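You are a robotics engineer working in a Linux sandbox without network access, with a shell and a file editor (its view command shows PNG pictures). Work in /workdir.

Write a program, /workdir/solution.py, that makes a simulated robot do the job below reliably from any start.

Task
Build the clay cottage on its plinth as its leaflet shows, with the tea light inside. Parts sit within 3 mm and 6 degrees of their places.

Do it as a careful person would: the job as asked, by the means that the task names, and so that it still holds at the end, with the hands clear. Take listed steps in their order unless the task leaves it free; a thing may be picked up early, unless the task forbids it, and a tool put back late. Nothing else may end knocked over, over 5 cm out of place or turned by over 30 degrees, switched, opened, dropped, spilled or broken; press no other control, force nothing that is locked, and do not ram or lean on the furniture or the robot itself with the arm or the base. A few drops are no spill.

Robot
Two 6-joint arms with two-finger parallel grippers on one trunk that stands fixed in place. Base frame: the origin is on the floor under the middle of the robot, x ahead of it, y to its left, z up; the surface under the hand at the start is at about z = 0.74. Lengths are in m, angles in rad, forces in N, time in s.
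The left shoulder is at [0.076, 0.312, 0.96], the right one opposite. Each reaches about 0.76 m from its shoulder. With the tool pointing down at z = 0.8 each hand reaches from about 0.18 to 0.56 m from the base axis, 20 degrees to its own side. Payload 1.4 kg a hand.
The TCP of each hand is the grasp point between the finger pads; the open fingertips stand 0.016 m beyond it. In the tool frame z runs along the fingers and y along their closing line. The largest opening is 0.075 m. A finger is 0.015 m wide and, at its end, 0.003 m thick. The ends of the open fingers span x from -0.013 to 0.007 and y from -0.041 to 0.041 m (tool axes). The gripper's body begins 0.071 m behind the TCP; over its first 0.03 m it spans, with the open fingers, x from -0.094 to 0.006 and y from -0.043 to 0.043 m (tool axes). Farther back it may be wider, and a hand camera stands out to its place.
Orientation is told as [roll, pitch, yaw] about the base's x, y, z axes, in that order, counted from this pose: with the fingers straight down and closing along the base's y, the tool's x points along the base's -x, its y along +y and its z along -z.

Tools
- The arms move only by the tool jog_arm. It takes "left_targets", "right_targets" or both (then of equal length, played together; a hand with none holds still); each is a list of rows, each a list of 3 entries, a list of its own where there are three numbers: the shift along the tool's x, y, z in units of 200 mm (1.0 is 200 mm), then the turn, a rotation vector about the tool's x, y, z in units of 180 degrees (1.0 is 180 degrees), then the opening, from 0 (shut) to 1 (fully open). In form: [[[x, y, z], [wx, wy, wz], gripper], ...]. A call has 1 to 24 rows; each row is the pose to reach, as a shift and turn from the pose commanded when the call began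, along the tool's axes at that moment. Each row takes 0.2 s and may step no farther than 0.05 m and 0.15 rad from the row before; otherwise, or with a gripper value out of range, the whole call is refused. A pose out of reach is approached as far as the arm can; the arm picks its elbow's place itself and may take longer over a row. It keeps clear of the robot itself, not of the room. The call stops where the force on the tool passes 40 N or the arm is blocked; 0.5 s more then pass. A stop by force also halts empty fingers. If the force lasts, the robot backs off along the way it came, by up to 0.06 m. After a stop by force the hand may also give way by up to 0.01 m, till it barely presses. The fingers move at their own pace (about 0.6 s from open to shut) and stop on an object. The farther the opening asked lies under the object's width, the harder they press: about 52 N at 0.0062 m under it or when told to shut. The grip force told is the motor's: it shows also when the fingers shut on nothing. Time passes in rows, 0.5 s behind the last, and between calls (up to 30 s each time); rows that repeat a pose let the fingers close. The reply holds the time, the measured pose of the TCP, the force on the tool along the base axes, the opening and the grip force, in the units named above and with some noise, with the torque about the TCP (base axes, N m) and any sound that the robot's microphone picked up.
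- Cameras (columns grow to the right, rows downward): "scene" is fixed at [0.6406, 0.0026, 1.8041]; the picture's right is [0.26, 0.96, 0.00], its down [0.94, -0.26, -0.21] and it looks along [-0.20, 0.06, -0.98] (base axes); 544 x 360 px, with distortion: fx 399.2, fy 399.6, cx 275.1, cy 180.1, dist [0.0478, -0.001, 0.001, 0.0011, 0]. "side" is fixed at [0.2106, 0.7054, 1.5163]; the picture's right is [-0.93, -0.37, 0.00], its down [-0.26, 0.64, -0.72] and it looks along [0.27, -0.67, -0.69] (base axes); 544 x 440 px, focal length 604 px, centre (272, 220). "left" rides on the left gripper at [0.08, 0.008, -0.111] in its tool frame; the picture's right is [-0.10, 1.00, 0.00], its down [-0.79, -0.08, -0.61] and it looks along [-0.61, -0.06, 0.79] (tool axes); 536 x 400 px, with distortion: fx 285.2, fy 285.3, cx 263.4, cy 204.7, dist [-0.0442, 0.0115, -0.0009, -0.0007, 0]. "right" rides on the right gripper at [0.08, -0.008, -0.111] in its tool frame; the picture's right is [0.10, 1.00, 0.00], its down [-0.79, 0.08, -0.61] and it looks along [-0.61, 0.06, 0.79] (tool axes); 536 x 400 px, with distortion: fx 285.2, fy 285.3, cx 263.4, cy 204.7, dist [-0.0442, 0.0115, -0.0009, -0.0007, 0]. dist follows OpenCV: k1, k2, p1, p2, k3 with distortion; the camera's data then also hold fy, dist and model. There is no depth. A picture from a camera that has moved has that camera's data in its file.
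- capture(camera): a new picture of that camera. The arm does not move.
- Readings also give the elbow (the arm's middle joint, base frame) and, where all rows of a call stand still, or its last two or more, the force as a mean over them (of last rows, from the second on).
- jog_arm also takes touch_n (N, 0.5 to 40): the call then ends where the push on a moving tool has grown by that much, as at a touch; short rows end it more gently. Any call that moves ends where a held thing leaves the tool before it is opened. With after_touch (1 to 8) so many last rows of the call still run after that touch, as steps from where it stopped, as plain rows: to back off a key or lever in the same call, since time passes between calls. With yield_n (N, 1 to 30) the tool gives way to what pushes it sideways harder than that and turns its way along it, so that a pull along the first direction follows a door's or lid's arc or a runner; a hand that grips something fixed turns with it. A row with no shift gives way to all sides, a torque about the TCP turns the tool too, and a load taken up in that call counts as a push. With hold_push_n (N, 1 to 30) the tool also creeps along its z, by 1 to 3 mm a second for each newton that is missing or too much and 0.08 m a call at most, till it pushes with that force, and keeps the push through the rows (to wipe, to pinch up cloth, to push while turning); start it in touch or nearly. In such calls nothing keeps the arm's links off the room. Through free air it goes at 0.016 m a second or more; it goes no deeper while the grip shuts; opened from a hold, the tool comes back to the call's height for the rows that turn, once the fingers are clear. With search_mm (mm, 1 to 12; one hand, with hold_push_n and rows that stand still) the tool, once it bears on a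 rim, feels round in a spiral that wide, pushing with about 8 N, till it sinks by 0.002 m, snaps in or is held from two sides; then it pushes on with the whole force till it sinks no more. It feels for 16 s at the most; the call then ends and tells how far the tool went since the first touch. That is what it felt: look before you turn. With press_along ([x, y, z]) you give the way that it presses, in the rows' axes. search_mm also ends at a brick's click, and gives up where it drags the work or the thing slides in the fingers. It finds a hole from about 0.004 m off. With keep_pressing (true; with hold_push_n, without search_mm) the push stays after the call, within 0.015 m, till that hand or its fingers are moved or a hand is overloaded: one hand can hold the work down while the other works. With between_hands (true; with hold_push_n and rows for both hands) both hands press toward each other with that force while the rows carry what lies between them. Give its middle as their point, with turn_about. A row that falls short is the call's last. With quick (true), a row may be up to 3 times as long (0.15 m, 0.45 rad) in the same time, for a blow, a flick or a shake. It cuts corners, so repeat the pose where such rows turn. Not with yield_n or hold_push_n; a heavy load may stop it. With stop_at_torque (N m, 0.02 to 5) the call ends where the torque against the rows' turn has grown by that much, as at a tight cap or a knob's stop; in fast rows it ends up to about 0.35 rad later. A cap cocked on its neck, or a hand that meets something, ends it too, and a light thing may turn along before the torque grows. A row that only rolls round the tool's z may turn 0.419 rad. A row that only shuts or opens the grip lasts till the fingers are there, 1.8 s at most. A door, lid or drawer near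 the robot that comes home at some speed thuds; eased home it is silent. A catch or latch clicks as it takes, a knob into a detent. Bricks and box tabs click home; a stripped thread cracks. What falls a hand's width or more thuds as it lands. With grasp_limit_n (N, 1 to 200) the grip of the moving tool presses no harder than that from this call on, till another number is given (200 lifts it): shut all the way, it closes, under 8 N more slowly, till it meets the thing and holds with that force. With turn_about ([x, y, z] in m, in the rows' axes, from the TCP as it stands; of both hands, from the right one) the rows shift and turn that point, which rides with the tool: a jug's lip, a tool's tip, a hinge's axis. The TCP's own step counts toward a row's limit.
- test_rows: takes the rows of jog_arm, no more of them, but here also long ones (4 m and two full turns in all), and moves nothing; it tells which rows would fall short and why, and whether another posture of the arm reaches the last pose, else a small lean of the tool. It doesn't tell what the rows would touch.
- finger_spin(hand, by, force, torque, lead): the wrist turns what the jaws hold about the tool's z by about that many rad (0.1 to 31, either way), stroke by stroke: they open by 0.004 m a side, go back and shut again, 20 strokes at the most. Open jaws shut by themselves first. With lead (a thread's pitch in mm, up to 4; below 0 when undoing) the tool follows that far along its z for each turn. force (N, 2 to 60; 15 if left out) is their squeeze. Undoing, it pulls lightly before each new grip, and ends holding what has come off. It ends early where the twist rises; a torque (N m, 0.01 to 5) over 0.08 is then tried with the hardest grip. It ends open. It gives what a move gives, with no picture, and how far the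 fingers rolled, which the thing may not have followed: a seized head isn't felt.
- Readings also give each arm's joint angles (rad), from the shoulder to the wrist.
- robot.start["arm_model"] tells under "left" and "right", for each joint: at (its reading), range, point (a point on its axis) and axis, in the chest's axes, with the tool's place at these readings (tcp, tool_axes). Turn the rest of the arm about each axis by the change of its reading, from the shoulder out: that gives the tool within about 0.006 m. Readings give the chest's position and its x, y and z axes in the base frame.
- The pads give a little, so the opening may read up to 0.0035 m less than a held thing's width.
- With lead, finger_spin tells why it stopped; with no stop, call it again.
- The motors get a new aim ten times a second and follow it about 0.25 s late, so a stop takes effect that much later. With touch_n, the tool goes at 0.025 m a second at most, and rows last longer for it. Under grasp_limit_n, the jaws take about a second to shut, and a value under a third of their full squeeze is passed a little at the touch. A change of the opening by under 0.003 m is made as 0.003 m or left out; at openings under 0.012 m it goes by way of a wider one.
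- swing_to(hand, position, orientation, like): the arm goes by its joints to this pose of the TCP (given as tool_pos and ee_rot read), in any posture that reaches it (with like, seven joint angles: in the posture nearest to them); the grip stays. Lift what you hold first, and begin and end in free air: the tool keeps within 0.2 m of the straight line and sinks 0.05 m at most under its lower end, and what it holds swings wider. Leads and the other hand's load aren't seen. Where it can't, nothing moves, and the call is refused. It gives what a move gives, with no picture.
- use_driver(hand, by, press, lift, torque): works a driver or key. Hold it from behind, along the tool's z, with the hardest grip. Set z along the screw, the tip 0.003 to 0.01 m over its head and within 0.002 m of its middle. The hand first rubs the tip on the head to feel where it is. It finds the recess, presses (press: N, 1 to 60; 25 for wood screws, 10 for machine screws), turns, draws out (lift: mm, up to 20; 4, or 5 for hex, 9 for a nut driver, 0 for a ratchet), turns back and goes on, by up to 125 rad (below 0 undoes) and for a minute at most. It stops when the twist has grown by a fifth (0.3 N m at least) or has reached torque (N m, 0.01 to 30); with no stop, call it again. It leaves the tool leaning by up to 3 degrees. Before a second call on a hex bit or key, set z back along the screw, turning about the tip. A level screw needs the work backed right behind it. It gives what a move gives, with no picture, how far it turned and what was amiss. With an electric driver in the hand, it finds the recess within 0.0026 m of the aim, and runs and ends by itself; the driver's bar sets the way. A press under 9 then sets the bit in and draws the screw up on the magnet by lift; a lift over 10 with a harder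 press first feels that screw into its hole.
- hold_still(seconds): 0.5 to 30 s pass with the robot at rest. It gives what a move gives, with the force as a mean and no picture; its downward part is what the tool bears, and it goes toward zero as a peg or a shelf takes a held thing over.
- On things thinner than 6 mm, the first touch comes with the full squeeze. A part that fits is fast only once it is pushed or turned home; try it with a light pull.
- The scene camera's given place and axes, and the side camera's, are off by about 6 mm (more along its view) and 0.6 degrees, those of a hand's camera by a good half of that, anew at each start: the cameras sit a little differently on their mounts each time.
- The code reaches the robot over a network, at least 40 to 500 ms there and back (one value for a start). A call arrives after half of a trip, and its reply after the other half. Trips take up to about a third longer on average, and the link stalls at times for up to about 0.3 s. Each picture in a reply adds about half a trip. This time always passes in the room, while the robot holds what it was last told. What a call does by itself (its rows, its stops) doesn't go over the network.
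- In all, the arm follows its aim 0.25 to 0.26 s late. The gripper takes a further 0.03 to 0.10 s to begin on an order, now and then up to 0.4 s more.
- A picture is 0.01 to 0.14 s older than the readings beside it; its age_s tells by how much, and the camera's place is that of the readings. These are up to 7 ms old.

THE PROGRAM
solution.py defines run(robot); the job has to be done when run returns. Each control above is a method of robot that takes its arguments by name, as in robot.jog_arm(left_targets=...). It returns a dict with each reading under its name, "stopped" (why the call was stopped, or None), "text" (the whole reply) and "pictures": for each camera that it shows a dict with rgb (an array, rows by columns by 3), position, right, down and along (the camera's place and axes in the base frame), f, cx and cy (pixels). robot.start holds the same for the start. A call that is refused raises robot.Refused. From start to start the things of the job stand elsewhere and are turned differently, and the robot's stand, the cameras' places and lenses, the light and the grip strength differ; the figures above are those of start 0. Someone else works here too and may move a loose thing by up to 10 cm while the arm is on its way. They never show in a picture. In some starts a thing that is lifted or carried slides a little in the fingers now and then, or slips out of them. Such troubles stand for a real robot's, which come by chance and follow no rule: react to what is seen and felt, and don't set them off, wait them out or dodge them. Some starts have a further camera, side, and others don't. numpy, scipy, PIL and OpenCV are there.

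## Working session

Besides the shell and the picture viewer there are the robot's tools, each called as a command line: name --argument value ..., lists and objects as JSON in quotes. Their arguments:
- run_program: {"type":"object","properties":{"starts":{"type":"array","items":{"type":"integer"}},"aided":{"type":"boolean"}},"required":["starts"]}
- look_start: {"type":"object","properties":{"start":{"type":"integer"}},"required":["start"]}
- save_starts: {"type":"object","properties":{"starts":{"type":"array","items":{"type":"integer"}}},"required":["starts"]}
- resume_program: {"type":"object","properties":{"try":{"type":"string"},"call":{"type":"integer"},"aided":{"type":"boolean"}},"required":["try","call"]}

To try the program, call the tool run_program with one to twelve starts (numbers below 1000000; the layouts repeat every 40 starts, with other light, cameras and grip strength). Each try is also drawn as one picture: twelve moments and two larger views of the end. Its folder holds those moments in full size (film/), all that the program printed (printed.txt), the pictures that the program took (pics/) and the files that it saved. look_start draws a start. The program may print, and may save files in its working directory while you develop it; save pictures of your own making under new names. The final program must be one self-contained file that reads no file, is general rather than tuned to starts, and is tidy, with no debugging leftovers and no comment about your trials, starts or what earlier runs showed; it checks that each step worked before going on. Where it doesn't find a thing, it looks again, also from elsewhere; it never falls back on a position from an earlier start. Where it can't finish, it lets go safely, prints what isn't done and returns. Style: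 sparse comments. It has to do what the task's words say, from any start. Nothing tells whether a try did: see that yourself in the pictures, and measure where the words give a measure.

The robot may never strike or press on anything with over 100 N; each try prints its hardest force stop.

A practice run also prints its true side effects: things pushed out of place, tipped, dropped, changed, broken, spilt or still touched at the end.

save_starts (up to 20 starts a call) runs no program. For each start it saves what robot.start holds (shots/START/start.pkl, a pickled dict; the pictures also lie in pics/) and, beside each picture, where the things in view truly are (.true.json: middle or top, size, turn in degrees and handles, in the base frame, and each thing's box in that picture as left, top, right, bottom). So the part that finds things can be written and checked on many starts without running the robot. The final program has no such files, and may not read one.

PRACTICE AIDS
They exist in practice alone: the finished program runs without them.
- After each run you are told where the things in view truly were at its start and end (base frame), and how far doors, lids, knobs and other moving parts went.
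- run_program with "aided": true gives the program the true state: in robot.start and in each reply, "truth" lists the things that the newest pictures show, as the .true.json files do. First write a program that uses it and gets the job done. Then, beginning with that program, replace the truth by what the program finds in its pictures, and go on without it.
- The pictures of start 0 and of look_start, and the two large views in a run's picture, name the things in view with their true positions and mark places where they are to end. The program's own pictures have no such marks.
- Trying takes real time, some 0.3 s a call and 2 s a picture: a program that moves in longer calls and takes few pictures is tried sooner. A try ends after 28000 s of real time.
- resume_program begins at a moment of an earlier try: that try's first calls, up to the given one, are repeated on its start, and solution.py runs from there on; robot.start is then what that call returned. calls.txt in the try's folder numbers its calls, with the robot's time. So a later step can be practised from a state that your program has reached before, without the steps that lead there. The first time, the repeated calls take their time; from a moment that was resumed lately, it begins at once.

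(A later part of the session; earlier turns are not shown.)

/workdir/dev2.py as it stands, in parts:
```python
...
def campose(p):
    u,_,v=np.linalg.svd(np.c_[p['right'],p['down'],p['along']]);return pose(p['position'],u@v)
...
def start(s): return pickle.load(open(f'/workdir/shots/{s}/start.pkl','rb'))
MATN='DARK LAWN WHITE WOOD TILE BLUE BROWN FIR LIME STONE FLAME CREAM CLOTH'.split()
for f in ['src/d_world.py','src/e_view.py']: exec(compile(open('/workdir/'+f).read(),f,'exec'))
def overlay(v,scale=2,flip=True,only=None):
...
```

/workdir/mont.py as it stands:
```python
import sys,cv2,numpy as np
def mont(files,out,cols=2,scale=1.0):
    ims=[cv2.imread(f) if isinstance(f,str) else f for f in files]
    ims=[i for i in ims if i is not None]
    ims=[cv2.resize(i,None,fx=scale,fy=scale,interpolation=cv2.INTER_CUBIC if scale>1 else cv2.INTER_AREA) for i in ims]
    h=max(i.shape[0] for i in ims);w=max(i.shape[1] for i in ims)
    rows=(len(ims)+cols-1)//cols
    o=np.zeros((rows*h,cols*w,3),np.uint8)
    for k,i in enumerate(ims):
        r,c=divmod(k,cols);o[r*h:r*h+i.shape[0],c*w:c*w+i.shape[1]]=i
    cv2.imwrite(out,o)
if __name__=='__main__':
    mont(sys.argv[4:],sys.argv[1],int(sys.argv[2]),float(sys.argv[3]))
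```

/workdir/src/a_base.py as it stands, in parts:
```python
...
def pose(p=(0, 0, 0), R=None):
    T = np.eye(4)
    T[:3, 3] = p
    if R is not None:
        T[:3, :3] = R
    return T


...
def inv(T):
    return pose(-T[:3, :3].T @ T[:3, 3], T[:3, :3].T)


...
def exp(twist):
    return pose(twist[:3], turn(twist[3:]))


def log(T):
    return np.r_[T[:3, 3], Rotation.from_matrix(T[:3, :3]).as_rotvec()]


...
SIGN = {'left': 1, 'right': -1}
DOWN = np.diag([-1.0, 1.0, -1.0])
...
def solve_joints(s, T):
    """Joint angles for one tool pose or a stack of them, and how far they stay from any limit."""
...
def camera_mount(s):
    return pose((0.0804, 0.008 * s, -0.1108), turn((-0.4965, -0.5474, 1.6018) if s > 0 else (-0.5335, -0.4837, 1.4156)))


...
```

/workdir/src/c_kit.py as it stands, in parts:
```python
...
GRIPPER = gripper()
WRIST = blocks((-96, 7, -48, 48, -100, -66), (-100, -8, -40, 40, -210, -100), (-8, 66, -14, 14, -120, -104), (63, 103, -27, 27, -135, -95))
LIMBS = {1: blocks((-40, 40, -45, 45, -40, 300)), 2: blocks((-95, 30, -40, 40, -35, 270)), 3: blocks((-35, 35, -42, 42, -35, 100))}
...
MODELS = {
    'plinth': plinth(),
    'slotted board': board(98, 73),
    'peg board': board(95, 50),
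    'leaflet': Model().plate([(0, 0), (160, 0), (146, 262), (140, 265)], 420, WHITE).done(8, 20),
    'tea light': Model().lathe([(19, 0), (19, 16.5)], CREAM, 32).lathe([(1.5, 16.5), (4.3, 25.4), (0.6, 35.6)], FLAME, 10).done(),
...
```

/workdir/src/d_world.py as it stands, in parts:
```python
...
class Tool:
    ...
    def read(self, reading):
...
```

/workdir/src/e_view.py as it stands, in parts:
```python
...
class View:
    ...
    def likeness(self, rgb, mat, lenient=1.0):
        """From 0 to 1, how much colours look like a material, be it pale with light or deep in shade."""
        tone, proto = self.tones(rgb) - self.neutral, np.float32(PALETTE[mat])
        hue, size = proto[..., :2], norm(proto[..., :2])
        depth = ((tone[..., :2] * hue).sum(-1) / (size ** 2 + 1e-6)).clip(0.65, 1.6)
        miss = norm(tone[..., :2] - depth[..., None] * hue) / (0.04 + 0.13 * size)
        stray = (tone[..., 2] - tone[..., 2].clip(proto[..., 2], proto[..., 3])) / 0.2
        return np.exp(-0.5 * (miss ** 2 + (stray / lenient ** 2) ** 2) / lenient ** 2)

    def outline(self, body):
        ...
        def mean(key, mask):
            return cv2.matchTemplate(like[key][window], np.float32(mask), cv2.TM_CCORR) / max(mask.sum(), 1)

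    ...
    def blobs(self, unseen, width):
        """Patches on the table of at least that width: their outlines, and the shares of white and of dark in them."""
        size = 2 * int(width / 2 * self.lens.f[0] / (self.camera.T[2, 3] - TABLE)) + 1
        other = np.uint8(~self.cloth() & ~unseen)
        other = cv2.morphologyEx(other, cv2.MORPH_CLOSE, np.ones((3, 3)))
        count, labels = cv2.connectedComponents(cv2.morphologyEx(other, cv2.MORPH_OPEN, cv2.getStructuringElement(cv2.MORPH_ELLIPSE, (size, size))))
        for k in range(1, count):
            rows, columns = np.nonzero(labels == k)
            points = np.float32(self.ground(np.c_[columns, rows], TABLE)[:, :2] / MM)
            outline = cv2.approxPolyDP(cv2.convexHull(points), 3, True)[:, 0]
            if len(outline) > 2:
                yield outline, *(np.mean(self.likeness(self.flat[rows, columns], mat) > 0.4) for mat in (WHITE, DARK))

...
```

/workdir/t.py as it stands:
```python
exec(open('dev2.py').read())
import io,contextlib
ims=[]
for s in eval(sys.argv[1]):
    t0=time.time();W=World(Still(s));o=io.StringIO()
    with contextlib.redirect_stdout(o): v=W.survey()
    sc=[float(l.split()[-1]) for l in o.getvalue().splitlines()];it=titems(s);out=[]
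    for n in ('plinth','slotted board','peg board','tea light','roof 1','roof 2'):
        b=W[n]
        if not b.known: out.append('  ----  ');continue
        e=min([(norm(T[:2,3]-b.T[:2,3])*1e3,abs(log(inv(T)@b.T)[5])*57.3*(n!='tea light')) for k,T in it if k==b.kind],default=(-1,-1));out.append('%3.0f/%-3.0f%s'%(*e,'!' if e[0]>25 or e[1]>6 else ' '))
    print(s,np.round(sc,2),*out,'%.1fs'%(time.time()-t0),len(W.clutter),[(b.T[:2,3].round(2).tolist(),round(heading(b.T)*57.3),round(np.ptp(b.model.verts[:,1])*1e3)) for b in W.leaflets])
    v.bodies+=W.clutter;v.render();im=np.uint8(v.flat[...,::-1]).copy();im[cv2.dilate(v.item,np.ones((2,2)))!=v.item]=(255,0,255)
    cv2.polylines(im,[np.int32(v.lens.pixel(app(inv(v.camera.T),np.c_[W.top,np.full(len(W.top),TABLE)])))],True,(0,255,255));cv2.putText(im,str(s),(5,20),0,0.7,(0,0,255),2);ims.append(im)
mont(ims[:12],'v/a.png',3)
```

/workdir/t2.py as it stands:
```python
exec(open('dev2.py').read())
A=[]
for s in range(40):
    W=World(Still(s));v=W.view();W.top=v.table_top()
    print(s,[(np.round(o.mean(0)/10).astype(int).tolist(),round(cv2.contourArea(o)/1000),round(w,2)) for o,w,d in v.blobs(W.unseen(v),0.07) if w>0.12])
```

```bash
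cd /workdir && python3 - <<'E'
p='src/e_view.py';s=open(p).read()
s=s.replace("""        return np.exp(-0.5 * (miss ** 2 + (stray / lenient ** 2) ** 2) / lenient ** 2)
""","""        glare = ((rgb.min(-1) - 225) / 20).clip(0, 1) * (size < 0.1) * (proto[..., 3] > 1)
        return np.maximum(np.exp(-0.5 * (miss ** 2 + (stray / lenient ** 2) ** 2) / lenient ** 2), glare)
""")
s=s.replace("np.mean(self.likeness(self.flat[rows, columns], mat) > 0.4)","np.mean(self.likeness(self.flat[rows, columns], mat, 1.1) > 0.4)")
open(p,'w').write(s)
E
python3 t2.py | sed 's/np.float64//g' | python3 -c "
import sys
for l in sys.stdin:
    s,r=l.split(' ',1);r=eval(r);print(s,'leaf',[x[2] for x in r if x[0][0]>60 and not(x[1]<40 and x[0][1]>0)],'other',[x[2] for x in r if not(x[0][0]>60 and not(x[1]<40 and x[0][1]>0))],end=' | ')
"; (python3 t.py 'range(12,24)' > /tmp/o1; cp v/a.png v/a1.png) ; python3 t.py '[36,24,25,26,27,28,29,30,31,37,38,39]' > /tmp/o2; echo; cut -c1-125 /tmp/o1 /tmp/o2
```

```text
0 leaf [0.64] other [] | 1 leaf [0.64] other [] | 2 leaf [0.77, 0.74] other [0.35] | 3 leaf [0.68, 0.76] other [0.2] | 4 leaf [0.4, 0.74] other [0.16] | 5 leaf [0.71, 0.61] other [0.21, 0.63] | 6 leaf [0.7, 0.6] other [] | 7 leaf [0.73, 0.89] other [] | 8 leaf [0.67, 0.58] other [0.16] | 9 leaf [0.66, 0.65] other [0.2] | 10 leaf [0.61, 0.63] other [0.14] | 11 leaf [0.58, 0.51] other [] | 12 leaf [0.71, 0.73] other [] | 13 leaf [0.74] other [] | 14 leaf [0.64, 0.67] other [] | 15 leaf [0.66, 0.59] other [] | 16 leaf [0.72, 0.63] other [0.2, 0.13] | 17 leaf [0.7] other [] | 18 leaf [0.67] other [] | 19 leaf [0.55, 0.66] other [0.2] | 20 leaf [0.68, 0.63] other [0.17, 0.18] | 21 leaf [0.69, 0.66] other [0.2] | 22 leaf [0.46, 0.43] other [0.16] | 23 leaf [0.67, 0.77] other [0.16] | 24 leaf [0.67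, 0.76] other [0.15] | 25 leaf [0.75] other [] | 26 leaf [0.85] other [0.15, 0.62] | 27 leaf [0.68, 0.69] other [0.16] | 28 leaf [0.67, 0.57] other [0.15] | 29 leaf [0.57, 0.68] other [0.21] | 30 leaf [0.7] other [0.79] | 31 leaf [0.57, 0.28] other [0.15] | 32 leaf [0.57, 0.74] other [] | 33 leaf [0.59, 0.72] other [0.22] | 34 leaf [0.78, 0.69] other [] | 35 leaf [0.57, 0.64] other [0.19] | 36 leaf [0.12] other [] | 37 leaf [0.7, 0.61] other [0.18] | 38 leaf [0.71] other [0.6] | 39 leaf [0.59, 0.72] other [] | 
12 [0.82 0.84 0.6  0.87 0.78 0.76]  15/0     17/0     14/1     14/0     13/1     13/1    7.3s 3 [([0.67, 0.05], 4, 460), ([0.
13 [0.79 0.82 0.85 0.76 0.79 0.77]   6/0      7/0      7/0      7/0      6/0      6/0    6.9s 2 [([0.7, -0.03], 6, 449)]
14 [0.57 0.67 0.76 0.71 0.78 0.77]  13/1     14/1     14/1     13/0     16/0     14/0    8.3s 4 [([0.62, -0.71], 1, 440), ([0
15 [0.8  0.76 0.85 0.51 0.79 0.78]   7/0     10/1      6/1      7/0      5/0      5/0    9.4s 3 [([0.77, -0.05], -2, 465), ([
16 [0.31 0.73 0.55 0.63 0.76 0.72]   ----    22/0     19/0     20/0     18/0     19/0    5.9s 4 [([0.64, 0.18], 3, 448), ([0.
17 [0.8  0.84 0.88 0.82 0.78 0.75]   8/1     10/1     10/0     12/0      8/1      8/1    8.7s 4 [([0.67, -0.09], -8, 456)]
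18 [0.78 0.84 0.74 0.6  0.78 0.76]   7/1      4/1      9/1      6/0      8/0      6/0    5.5s 3 [([0.69, 0.05], 2, 457)]
19 [0.76 0.84 0.83 0.59 0.76 0.73]   4/0     -1/-1    -1/-1     4/0      4/0      4/179! 10.0s 4 [([0.73, -0.68], 0, 440), ([
20 [0.81 0.82 0.79 0.67 0.78 0.75]   6/0     -1/-1     6/0      7/0      6/0      6/0    8.0s 4 [([0.7, -0.09], -2, 449), ([0
21 [0.79 0.82 0.8  0.63 0.77 0.76]   7/1     -1/-1     8/0      6/0      9/0      9/0    6.9s 4 [([0.72, -0.69], 0, 440), ([0
22 [0.75 0.81 0.84 0.45 0.7  0.66]  16/0     -1/-1    -1/-1   630/0  !  16/0     16/0    7.0s 4 [([0.62, -0.66], 0, 440), ([0
23 [0.47 0.82 0.5  0.73 0.78 0.74]   7/1      8/0      5/0      7/0      6/0      5/0    8.2s 4 [([0.69, -0.05], 2, 454), ([0
36 [0.73 0.6  0.77 0.55 0.75 0.75]   8/1     10/0      9/0     10/0      6/0      9/0    8.6s 13 []
24 [0.74 0.59 0.65 0.71 0.79 0.77]  11/0     12/0     14/1     13/0     13/0     12/0    10.6s 6 [([0.58, -0.62], 0, 440), ([
25 [0.77 0.82 0.67 0.75 0.76 0.74]   6/0      3/0      6/0      5/0      6/0      7/0    9.8s 5 [([0.66, -0.18], 4, 462)]
26 [0.79 0.8  0.79 0.52 0.75 0.65]  11/0      9/1     14/0      9/0     15/0     15/2    8.2s 4 [([0.68, 0.02], 14, 481)]
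27 [0.79 0.8  0.86 0.62 0.77 0.72]   8/0     -1/-1    -1/-1     9/0     10/0     10/0    7.9s 3 [([0.66, -0.63], 1, 440), ([0
28 [0.79 0.8  0.88 0.61 0.82 0.74]  12/0     -1/-1    11/0     13/0     11/1     12/0    6.2s 3 [([0.72, -0.03], 3, 447), ([0
29 [0.82 0.8  0.48 0.67 0.77 0.19]  13/0     16/1    652/15 !  15/0     14/0      ----   9.8s 6 [([0.66, -0.68], 1, 455), ([0
30 [0.81 0.75 0.71 0.86 0.76 0.69]   3/0      3/0      5/0      2/0      4/0      3/0    6.8s 5 [([0.59, -0.04], 0, 459)]
31 [0.54 0.75 0.63 0.5  0.71 0.7 ]  13/0     14/1     12/0    477/0  !  13/1     16/180! 9.1s 6 [([0.58, -0.7], 0, 562)]
37 [0.78 0.65 0.86 0.65 0.79 0.76]   8/1      6/1     10/0      7/0      7/0     10/0    6.7s 3 [([0.66, 0.03], 4, 457), ([0.
38 [0.81 0.83 0.83 0.84 0.78 0.76]  12/1     10/0     14/0     12/0     14/180!  15/0    8.0s 5 [([0.61, 0.11], 3, 460)]
39 [0.76 0.78 0.81 0.78 0.75 0.75]   9/0      7/0     -1/-1     8/0     10/0     11/1    9.9s 7 [([0.73, -0.7], 0, 466), ([0.
```

View /workdir/v/a.png

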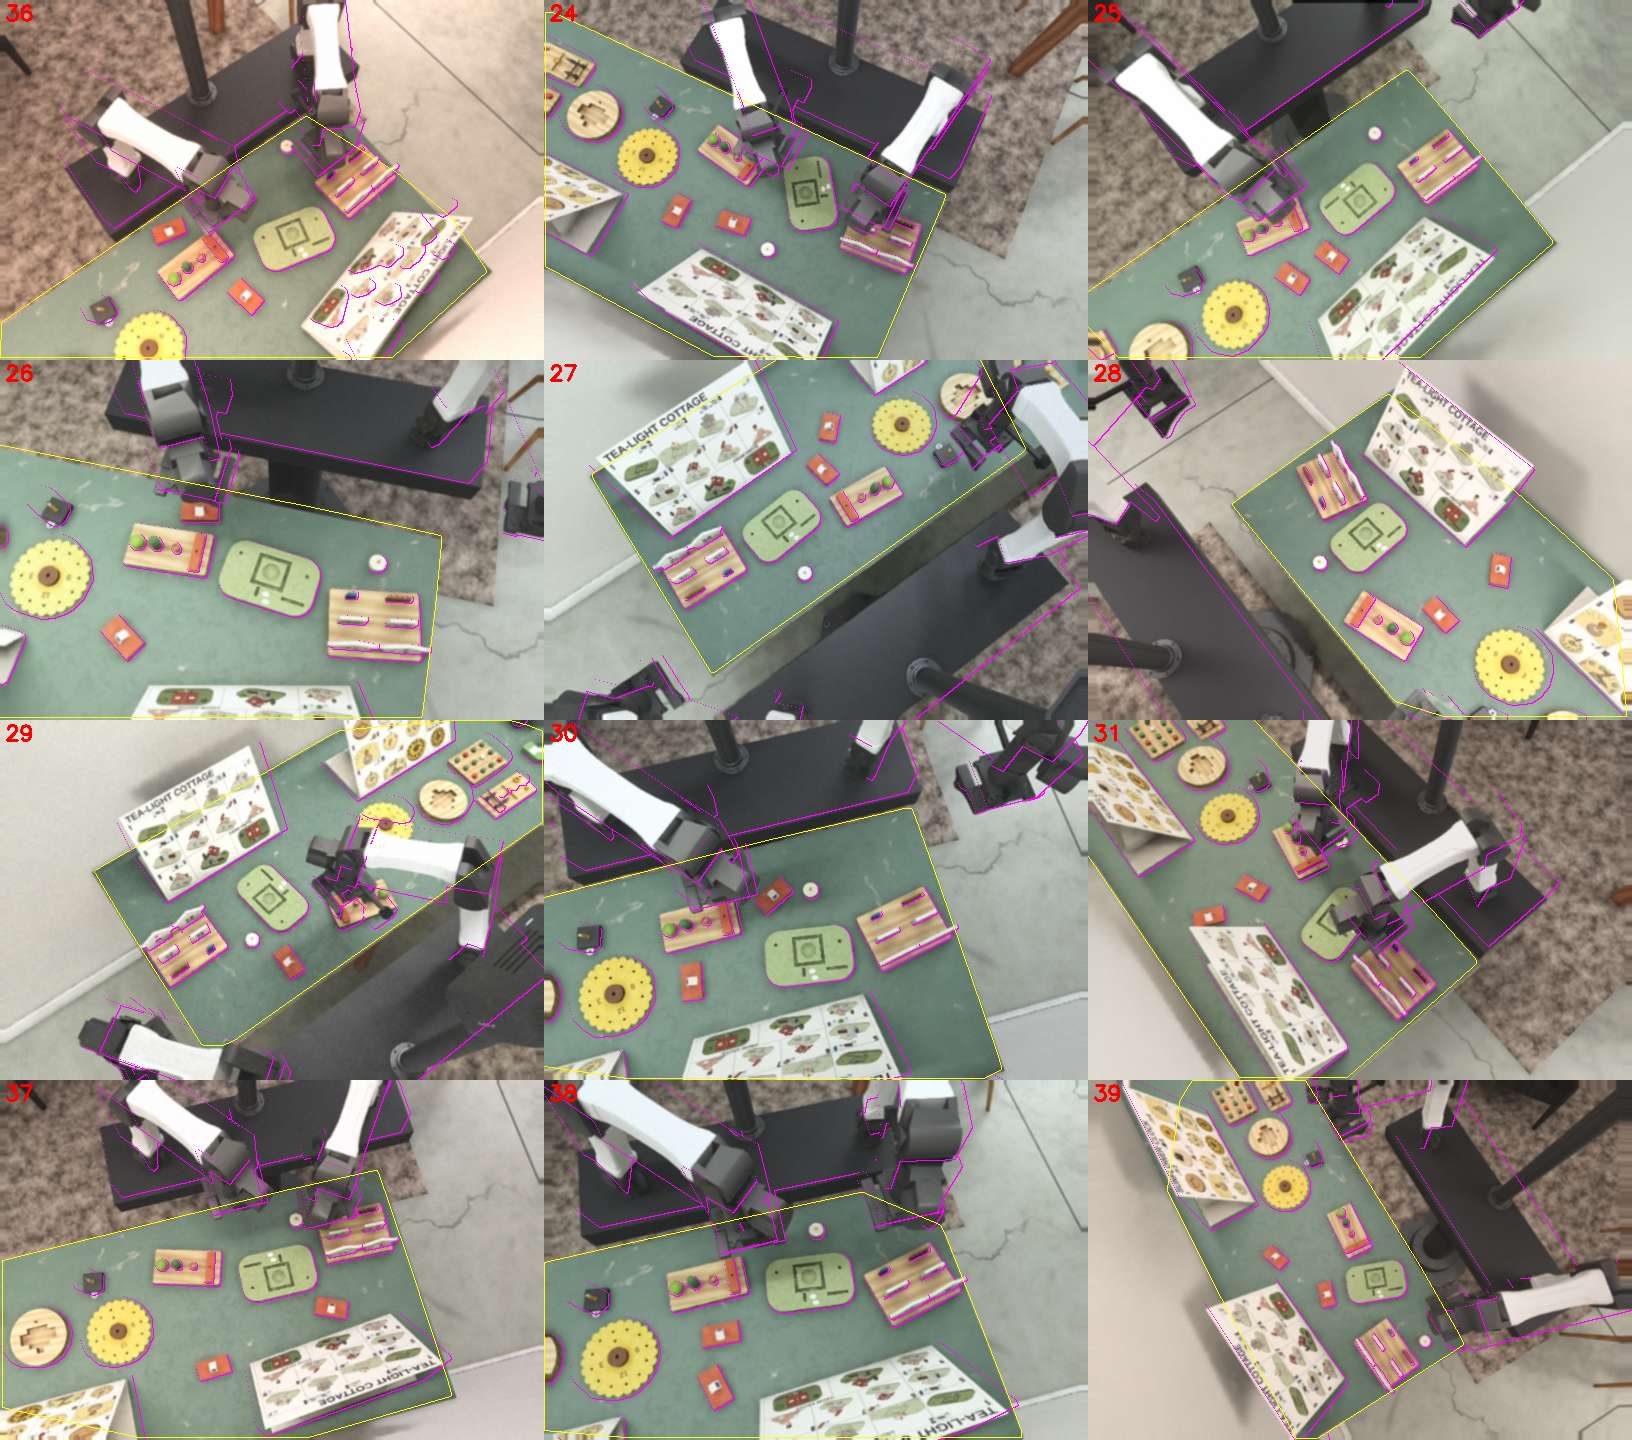

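```bash
cd /workdir && sed -n 1,62p runs/010_start38/printed.txt | cut -c1-230
```

```text
   left gripper:122/0.91/0.87 plinth:963/0.94/1.00 slotted:111/0.82/1.00 peg boa:131/0.99/1.00 window :15/0.80/1.00 wall 2:31/0.94/1.00 roof 1:30/0.82/0.68 roof 2:49/0.79/0.86 ridge:201/0.97/1.00 chimney:144/0.56/0.52 poplar:111/0
   left gripper:123/0.93/0.98 plinth:995/0.92/1.00 slotted:171/1.00/1.00 peg boa:61/0.99/1.00 doorway:169/0.74/0.97 window :384/0.88/0.99 wall 1:22/0.91/0.93 wall 2:260/0.86/0.96 door:87/0.95/0.97 roof 1:347/0.79/0.86 roof 2:266/0
   left gripper:122/0.99/0.89 plinth:847/0.93/1.00 peg boa:128/1.00/1.00 tea lig:157/0.77/0.85 roof 1:57/0.94/0.92 roof 2:388/0.70/0.88 ridge:166/0.97/1.00 chimney:143/0.58/0.52 poplar:27/0.30/0.90
   left plinth:483/0.95/0.99 slotted:211/0.88/1.00 doorway:304/0.80/0.97 window :301/0.87/0.96 wall 1:161/0.95/0.96 wall 2:212/0.84/0.99 fence:141/0.81/1.00 door:82/0.89/0.99
   right gripper:131/0.93/0.96 plinth:919/0.95/1.00 slotted:104/0.96/1.00 tea lig:158/0.93/0.85 window :18/0.84/1.00 wall 2:79/0.90/0.99
   right gripper:131/0.91/0.98 plinth:994/0.91/1.00 slotted:156/0.99/1.00 peg boa:85/1.00/1.00 window :359/0.91/1.00 wall 2:259/0.87/0.98 door:86/0.94/0.98 roof 1:350/0.80/0.82 roof 2:377/0.64/0.85 ridge:158/0.95/1.00
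   right gripper:131/0.99/0.94 plinth:850/0.93/1.00 slotted:142/0.99/1.00 tea lig:157/0.89/0.91 wall 2:54/0.91/0.99 door:72/0.90/0.90
   right plinth:905/0.93/1.00 slotted:53/1.00/1.00 peg boa:241/0.96/0.98 roof 1:326/0.71/0.80 roof 2:325/0.88/0.87 ridge:267/0.93/1.00 chimney:127/0.86/0.82 poplar:95/0.72/1.00 round t:76/0.69/1.00
doorway gable 0.38582994239324736
   left plinth:295/0.94/1.00 slotted:223/0.97/1.00 peg boa:49/0.97/0.92 tea lig:151/0.87/0.60 doorway:281/0.99/0.96 window :233/0.97/1.00 wall 1:187/0.82/0.82 wall 2:28/0.94/0.90 fence:229/0.76/1.00 door:80/0.96/0.86 ridge:72/0.95
   left plinth:252/0.98/1.00 slotted:192/0.99/1.00 peg boa:36/1.00/1.00 tea lig:151/0.87/0.65 doorway:258/0.88/0.99 window :224/0.83/0.98 wall 1:192/0.77/0.75 wall 2:14/0.93/1.00 fence:241/0.75/1.00 door:79/0.94/0.88 ridge:55/0.95
err [-1.1  2.1 -4.1 -0.2 -0.3 -0.3] [0.  0.3 1.1]
   left plinth:229/0.98/1.00 slotted:176/0.97/1.00 peg boa:30/1.00/1.00 tea lig:149/0.86/0.62 doorway:280/0.88/0.96 window :208/0.95/0.99 wall 1:193/0.71/0.73 fence:242/0.74/1.00 door:68/0.94/0.91
err [-1.8  0.6 -1.3 -0.4 -0.3  0.4] [ 0.3  0.5 -0.2]
   left plinth:240/0.98/1.00 slotted:168/0.95/1.00 tea lig:130/0.87/0.61 doorway:203/0.85/0.97 window :162/0.70/1.00 wall 1:199/0.69/0.62 fence:238/0.75/1.00 door:36/0.93/0.95
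err [-1.8  1.   0.5 -0.  -0.2  0.4] [-3.3 -0.5  0.3]
grip 0.0071 54.8 [-1.9  0.   0.3]
   left plinth:291/0.98/1.00 slotted:190/0.97/1.00 peg boa:25/0.94/1.00 tea lig:150/0.85/0.58 doorway:152/0.96/1.00 window :23/0.96/1.00 wall 1:186/0.80/0.80 wall 2:38/0.90/0.78 fence:225/0.78/1.00 door:78/0.98/0.95 ridge:29/0.86/
in hand [-1.  -0.1  0.7 -0.3  0.6 -0. ] 0.0071
show (0, 1, 0) -0.10544431033206567 0.025286403501905953
   right plinth:253/0.93/0.99 slotted:160/0.93/0.99 doorway:175/0.92/1.00 window :355/0.90/0.96 wall 1:189/0.70/1.00 wall 2:125/0.87/1.00 fence:161/0.78/1.00 roof 1:247/0.74/0.88
show (1, 0, 0) -0.1011987428310558 0.03107640712517232
   right doorway:118/0.85/1.00 window :19/0.90/1.00
   left peg boa:97/1.00/1.00 doorway:184/0.82/0.97 ridge:57/0.87/1.00 chimney:147/0.61/0.50 poplar:113/0.65/0.99 round t:29/1.00/1.00
   left plinth:372/0.96/1.00 slotted:194/0.99/1.00 peg boa:43/1.00/0.94 tea lig:152/0.88/0.60 doorway:165/0.94/1.00 window :20/0.83/1.00 wall 1:182/0.86/0.85 wall 2:66/0.82/0.68 fence:235/0.75/0.99 door:80/0.95/0.89 ridge:64/0.94/
   left plinth:341/0.98/1.00 slotted:184/0.97/1.00 peg boa:37/1.00/1.00 tea lig:139/0.87/0.67 doorway:161/0.56/1.00 window :34/0.85/1.00 wall 1:194/0.83/0.82 wall 2:41/0.84/0.72 fence:229/0.77/1.00 door:79/0.95/0.96 ridge:21/0.98/
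err [-0.6  0.8 -3.8 -0.3 -0.5  0. ] [-0.9  0.2  0. ]
   left plinth:329/0.99/1.00 slotted:175/0.98/1.00 peg boa:14/1.00/1.00 tea lig:98/0.79/0.62 doorway:159/0.84/0.99 window :24/0.87/1.00 wall 1:197/0.79/0.77 wall 2:30/1.00/0.77 fence:242/0.76/1.00 door:78/0.96/0.96
err [-0.   1.  -0.9 -0.1 -0.5  0.1] [-2.1  0.2  0. ]
   left plinth:322/0.98/1.00 slotted:174/0.96/1.00 peg boa:13/1.00/1.00 tea lig:99/0.85/0.63 doorway:101/0.84/0.99 window :21/1.00/1.00 wall 1:198/0.82/0.79 wall 2:27/1.00/0.84 fence:238/0.74/1.00 door:76/0.95/0.96
err [ 0.6  0.3  1.7  0.2 -0.3  0.1] [ 1.   0.2 -1.2]
   left plinth:336/0.98/1.00 slotted:175/0.97/1.00 peg boa:13/0.92/0.94 tea lig:88/0.91/0.58 doorway:97/0.89/0.99 window :31/0.67/1.00 wall 1:192/0.82/0.74 wall 2:27/0.97/0.87 fence:240/0.77/1.00 door:78/0.91/0.98
err [-0.8  0.2  1.3  0.1  0.2  0.2] [-0.7 -0.3 -0.7]
   left plinth:320/0.98/1.00 slotted:174/0.98/1.00 peg boa:13/1.00/1.00 tea lig:94/0.92/0.60 doorway:95/0.85/1.00 window :26/0.94/1.00 wall 1:195/0.78/0.78 wall 2:29/0.97/0.84 fence:234/0.75/1.00 door:79/0.92/0.96
err [-1.4  0.5  1.7  0.1 -0.1  0.2] [-1.1  0.  -1.7]
   left plinth:343/0.98/1.00 slotted:172/0.98/1.00 tea lig:67/0.86/0.56 doorway:105/0.77/1.00 window :113/0.99/1.00 wall 1:200/0.81/0.79 wall 2:31/1.00/0.82 fence:238/0.75/0.98 door:78/0.92/0.97
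down [-1.9  3.3 -7.8 -0.7 -0.3  0.2] [-1.   0.9  2.8]
   left plinth:344/0.96/1.00 slotted:225/0.86/0.97 peg boa:44/1.00/1.00 tea lig:150/0.86/0.64 doorway:329/0.77/0.95 window :164/0.23/0.72 wall 1:175/0.84/0.88 wall 2:42/0.82/0.77 fence:224/0.73/1.00 door:81/0.93/0.96 ridge:73/0.96
after [ 2.7  3.3  7.  -1.1  0.1  4.6]
wall 1 0.3860696485347178
   left plinth:77/0.97/1.00 slotted:172/0.94/0.99 tea lig:155/0.91/0.48 doorway:363/0.38/0.89 window :55/0.30/0.95 wall 1:207/0.93/0.75 wall 2:212/0.95/0.64 fence:207/0.72/1.00
   left plinth:32/0.97/1.00 slotted:172/0.96/0.99 tea lig:154/0.87/0.57 doorway:334/0.26/0.93 window :50/0.54/0.85 wall 1:204/0.88/0.88 wall 2:206/0.86/0.86 fence:218/0.72/1.00
err [-1.6  2.5 -2.4 -0.6 -0.4 -0. ] [-0.2 -0.5  0.5]
   left slotted:169/0.96/1.00 tea lig:151/0.87/0.62 doorway:329/0.18/0.94 window :41/0.63/0.89 wall 1:204/0.88/0.96 wall 2:163/0.92/0.97 fence:213/0.66/1.00
err [-1.2  0.2  0.2 -0.5 -0.   0.2] [-0.8  0.5  2.1]
   left slotted:162/0.94/1.00 tea lig:153/0.83/0.60 doorway:284/0.13/0.91 wall 1:196/0.77/0.96 wall 2:94/0.69/0.93 fence:222/0.65/1.00
err [-1.2  0.3  0.2  0.2  0.   0.3] [-1.8  1.   1. ]
grip 0.0071 55.1 [-0.7  0.1  0.6]
   left plinth:64/1.00/1.00 slotted:167/0.95/1.00 tea lig:152/0.90/0.57 doorway:334/0.30/0.93 window :143/0.23/0.99 wall 1:94/0.90/0.88 wall 2:38/0.97/1.00 fence:211/0.76/1.00
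in hand [-1.3  0.3 -0.1 -0.1  0.5 -0.2] 0.0071
show (0, 1, 0) -0.11510923170864203 0.03673267053538223
   right wall 1:99/0.95/1.00
show (1, 0, 0) -0.10150637424590911 0.03974521423433798
   right slotted:231/0.94/1.00 doorway:352/0.60/1.00 window :276/0.50/0.97 wall 1:71/0.97/0.99 wall 2:171/0.80/0.90 fence:178/0.72/1.00 door:75/0.80/0.86
   left wall 1:123/0.61/0.74
   left plinth:78/0.97/1.00 slotted:168/0.94/1.00 tea lig:151/0.86/0.60 doorway:319/0.26/0.91 window :171/0.23/1.00 wall 1:108/0.74/0.87 wall 2:31/1.00/1.00 fence:211/0.73/1.00 door:12/0.84/0.97
   left plinth:52/1.00/1.00 slotted:169/0.97/1.00 tea lig:153/0.91/0.60 doorway:324/0.23/0.94 window :104/0.26/0.85 wall 1:103/0.78/0.87 wall 2:48/0.95/1.00 fence:216/0.73/1.00
err [-2.1  0.5 -2.2 -0.1 -0.5  0.2] [-0.2  0.2 -0.1]
   left plinth:53/0.98/1.00 slotted:169/0.96/1.00 tea lig:152/0.87/0.62 doorway:329/0.18/0.94 window :75/0.27/0.74 wall 1:106/0.76/0.87 wall 2:42/0.98/1.00 fence:223/0.66/1.00
err [-1.   1.  -0.8  0.  -0.2 -0.2] [-1.1 -0.5 -0.4]
   left plinth:36/1.00/1.00 slotted:167/0.96/1.00 tea lig:153/0.88/0.60 doorway:330/0.15/0.93 window :77/0.30/0.73 wall 1:108/0.79/0.87 wall 2:41/0.85/1.00 fence:216/0.66/1.00
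err [ 0.4  0.1  1.4  0.1 -0.3  0.3] [ 0.9  0.8 -1.4]
```

```bash
cd /workdir && cat > t2.py <<'E'
exec(open('dev2.py').read())
E=[];Q=[]
for n in range(40):
    st=start(n)
    for side,s in SIGN.items():
        T=pose(st[side+'_tool_pos'],Rotation.from_euler('xyz',st[side+'_ee_rot']).as_matrix()@DOWN)
        E.append(log(inv(T@camera_mount(s))@campose(st['pictures'][side]))*1e3)
        Q.append((solve_joints(s,T)[0]-np.delete(st[side+'_joint angles'],2))*1e3)
E=np.array(E);Q=np.array(Q);print(E[::2].mean(0),E[1::2].mean(0),E.std(0),abs(E).max(0));print(Q.mean(0),Q.std(0))
print({k:len(m.skin) for k,m in MODELS.items()},len(GRIPPER.skin),len(WRIST.skin),[len(m.skin) for m in LIMBS.values()],{k:[len(h) for h in m.hulls] for k,m in MODELS.items()})
print(start(0)['left_tool_pos'],start(0)['left_ee_rot'],start(0).keys())
E
python3 t2.py
```

```text
[-0.033 -0.054  0.027  0.003 -0.021 -0.036] [ 0.022  0.031 -0.167 -0.009 -0.026 -0.015] [0.759 0.551 0.444 1.047 1.013 0.963] [1.509 1.057 1.056 2.241 2.808 2.753]
[ 0.142 -0.145  0.048 -0.153 -0.038  0.069] [0.99  1.048 1.147 0.911 0.854 0.945]
{'plinth': 5037, 'slotted board': 4324, 'peg board': 3028, 'leaflet': 881, 'tea light': 318, 'doorway gable': 993, 'window gable': 993, 'wall': 506, 'fence': 274, 'door': 194, 'roof': 877, 'ridge': 556, 'chimney': 172, 'poplar': 328, 'round tree': 289} 3977 530 [650, 740, 230] {'plinth': [30, 26, 26], 'slotted board': [18], 'peg board': [18], 'leaflet': [8], 'tea light': [34, 26], 'doorway gable': [10], 'window gable': [10], 'wall': [6], 'fence': [8], 'door': [16], 'roof': [6, 6, 8], 'ridge': [14, 6], 'chimney': [30, 26, 26], 'poplar': [30, 86], 'round tree': [30, 102]}
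[0.2506, 0.4772, 0.9604] [0.019, 0.002, 0.001] dict_keys(['stopped', 'text', 't', 'left_tool_pos', 'left_ee_rot', 'left_ft_force', 'left_wrist_torque', 'left_grip_width', 'left_grip_force', 'left_joint angles', 'left_elbow', 'right_tool_pos', 'right_ee_rot', 'right_ft_force', 'right_wrist_torque', 'right_grip_width', 'right_grip_force', 'right_joint angles', 'right_elbow', 'chest position', 'chest axes', 'pictures', 'arm_model'])
```

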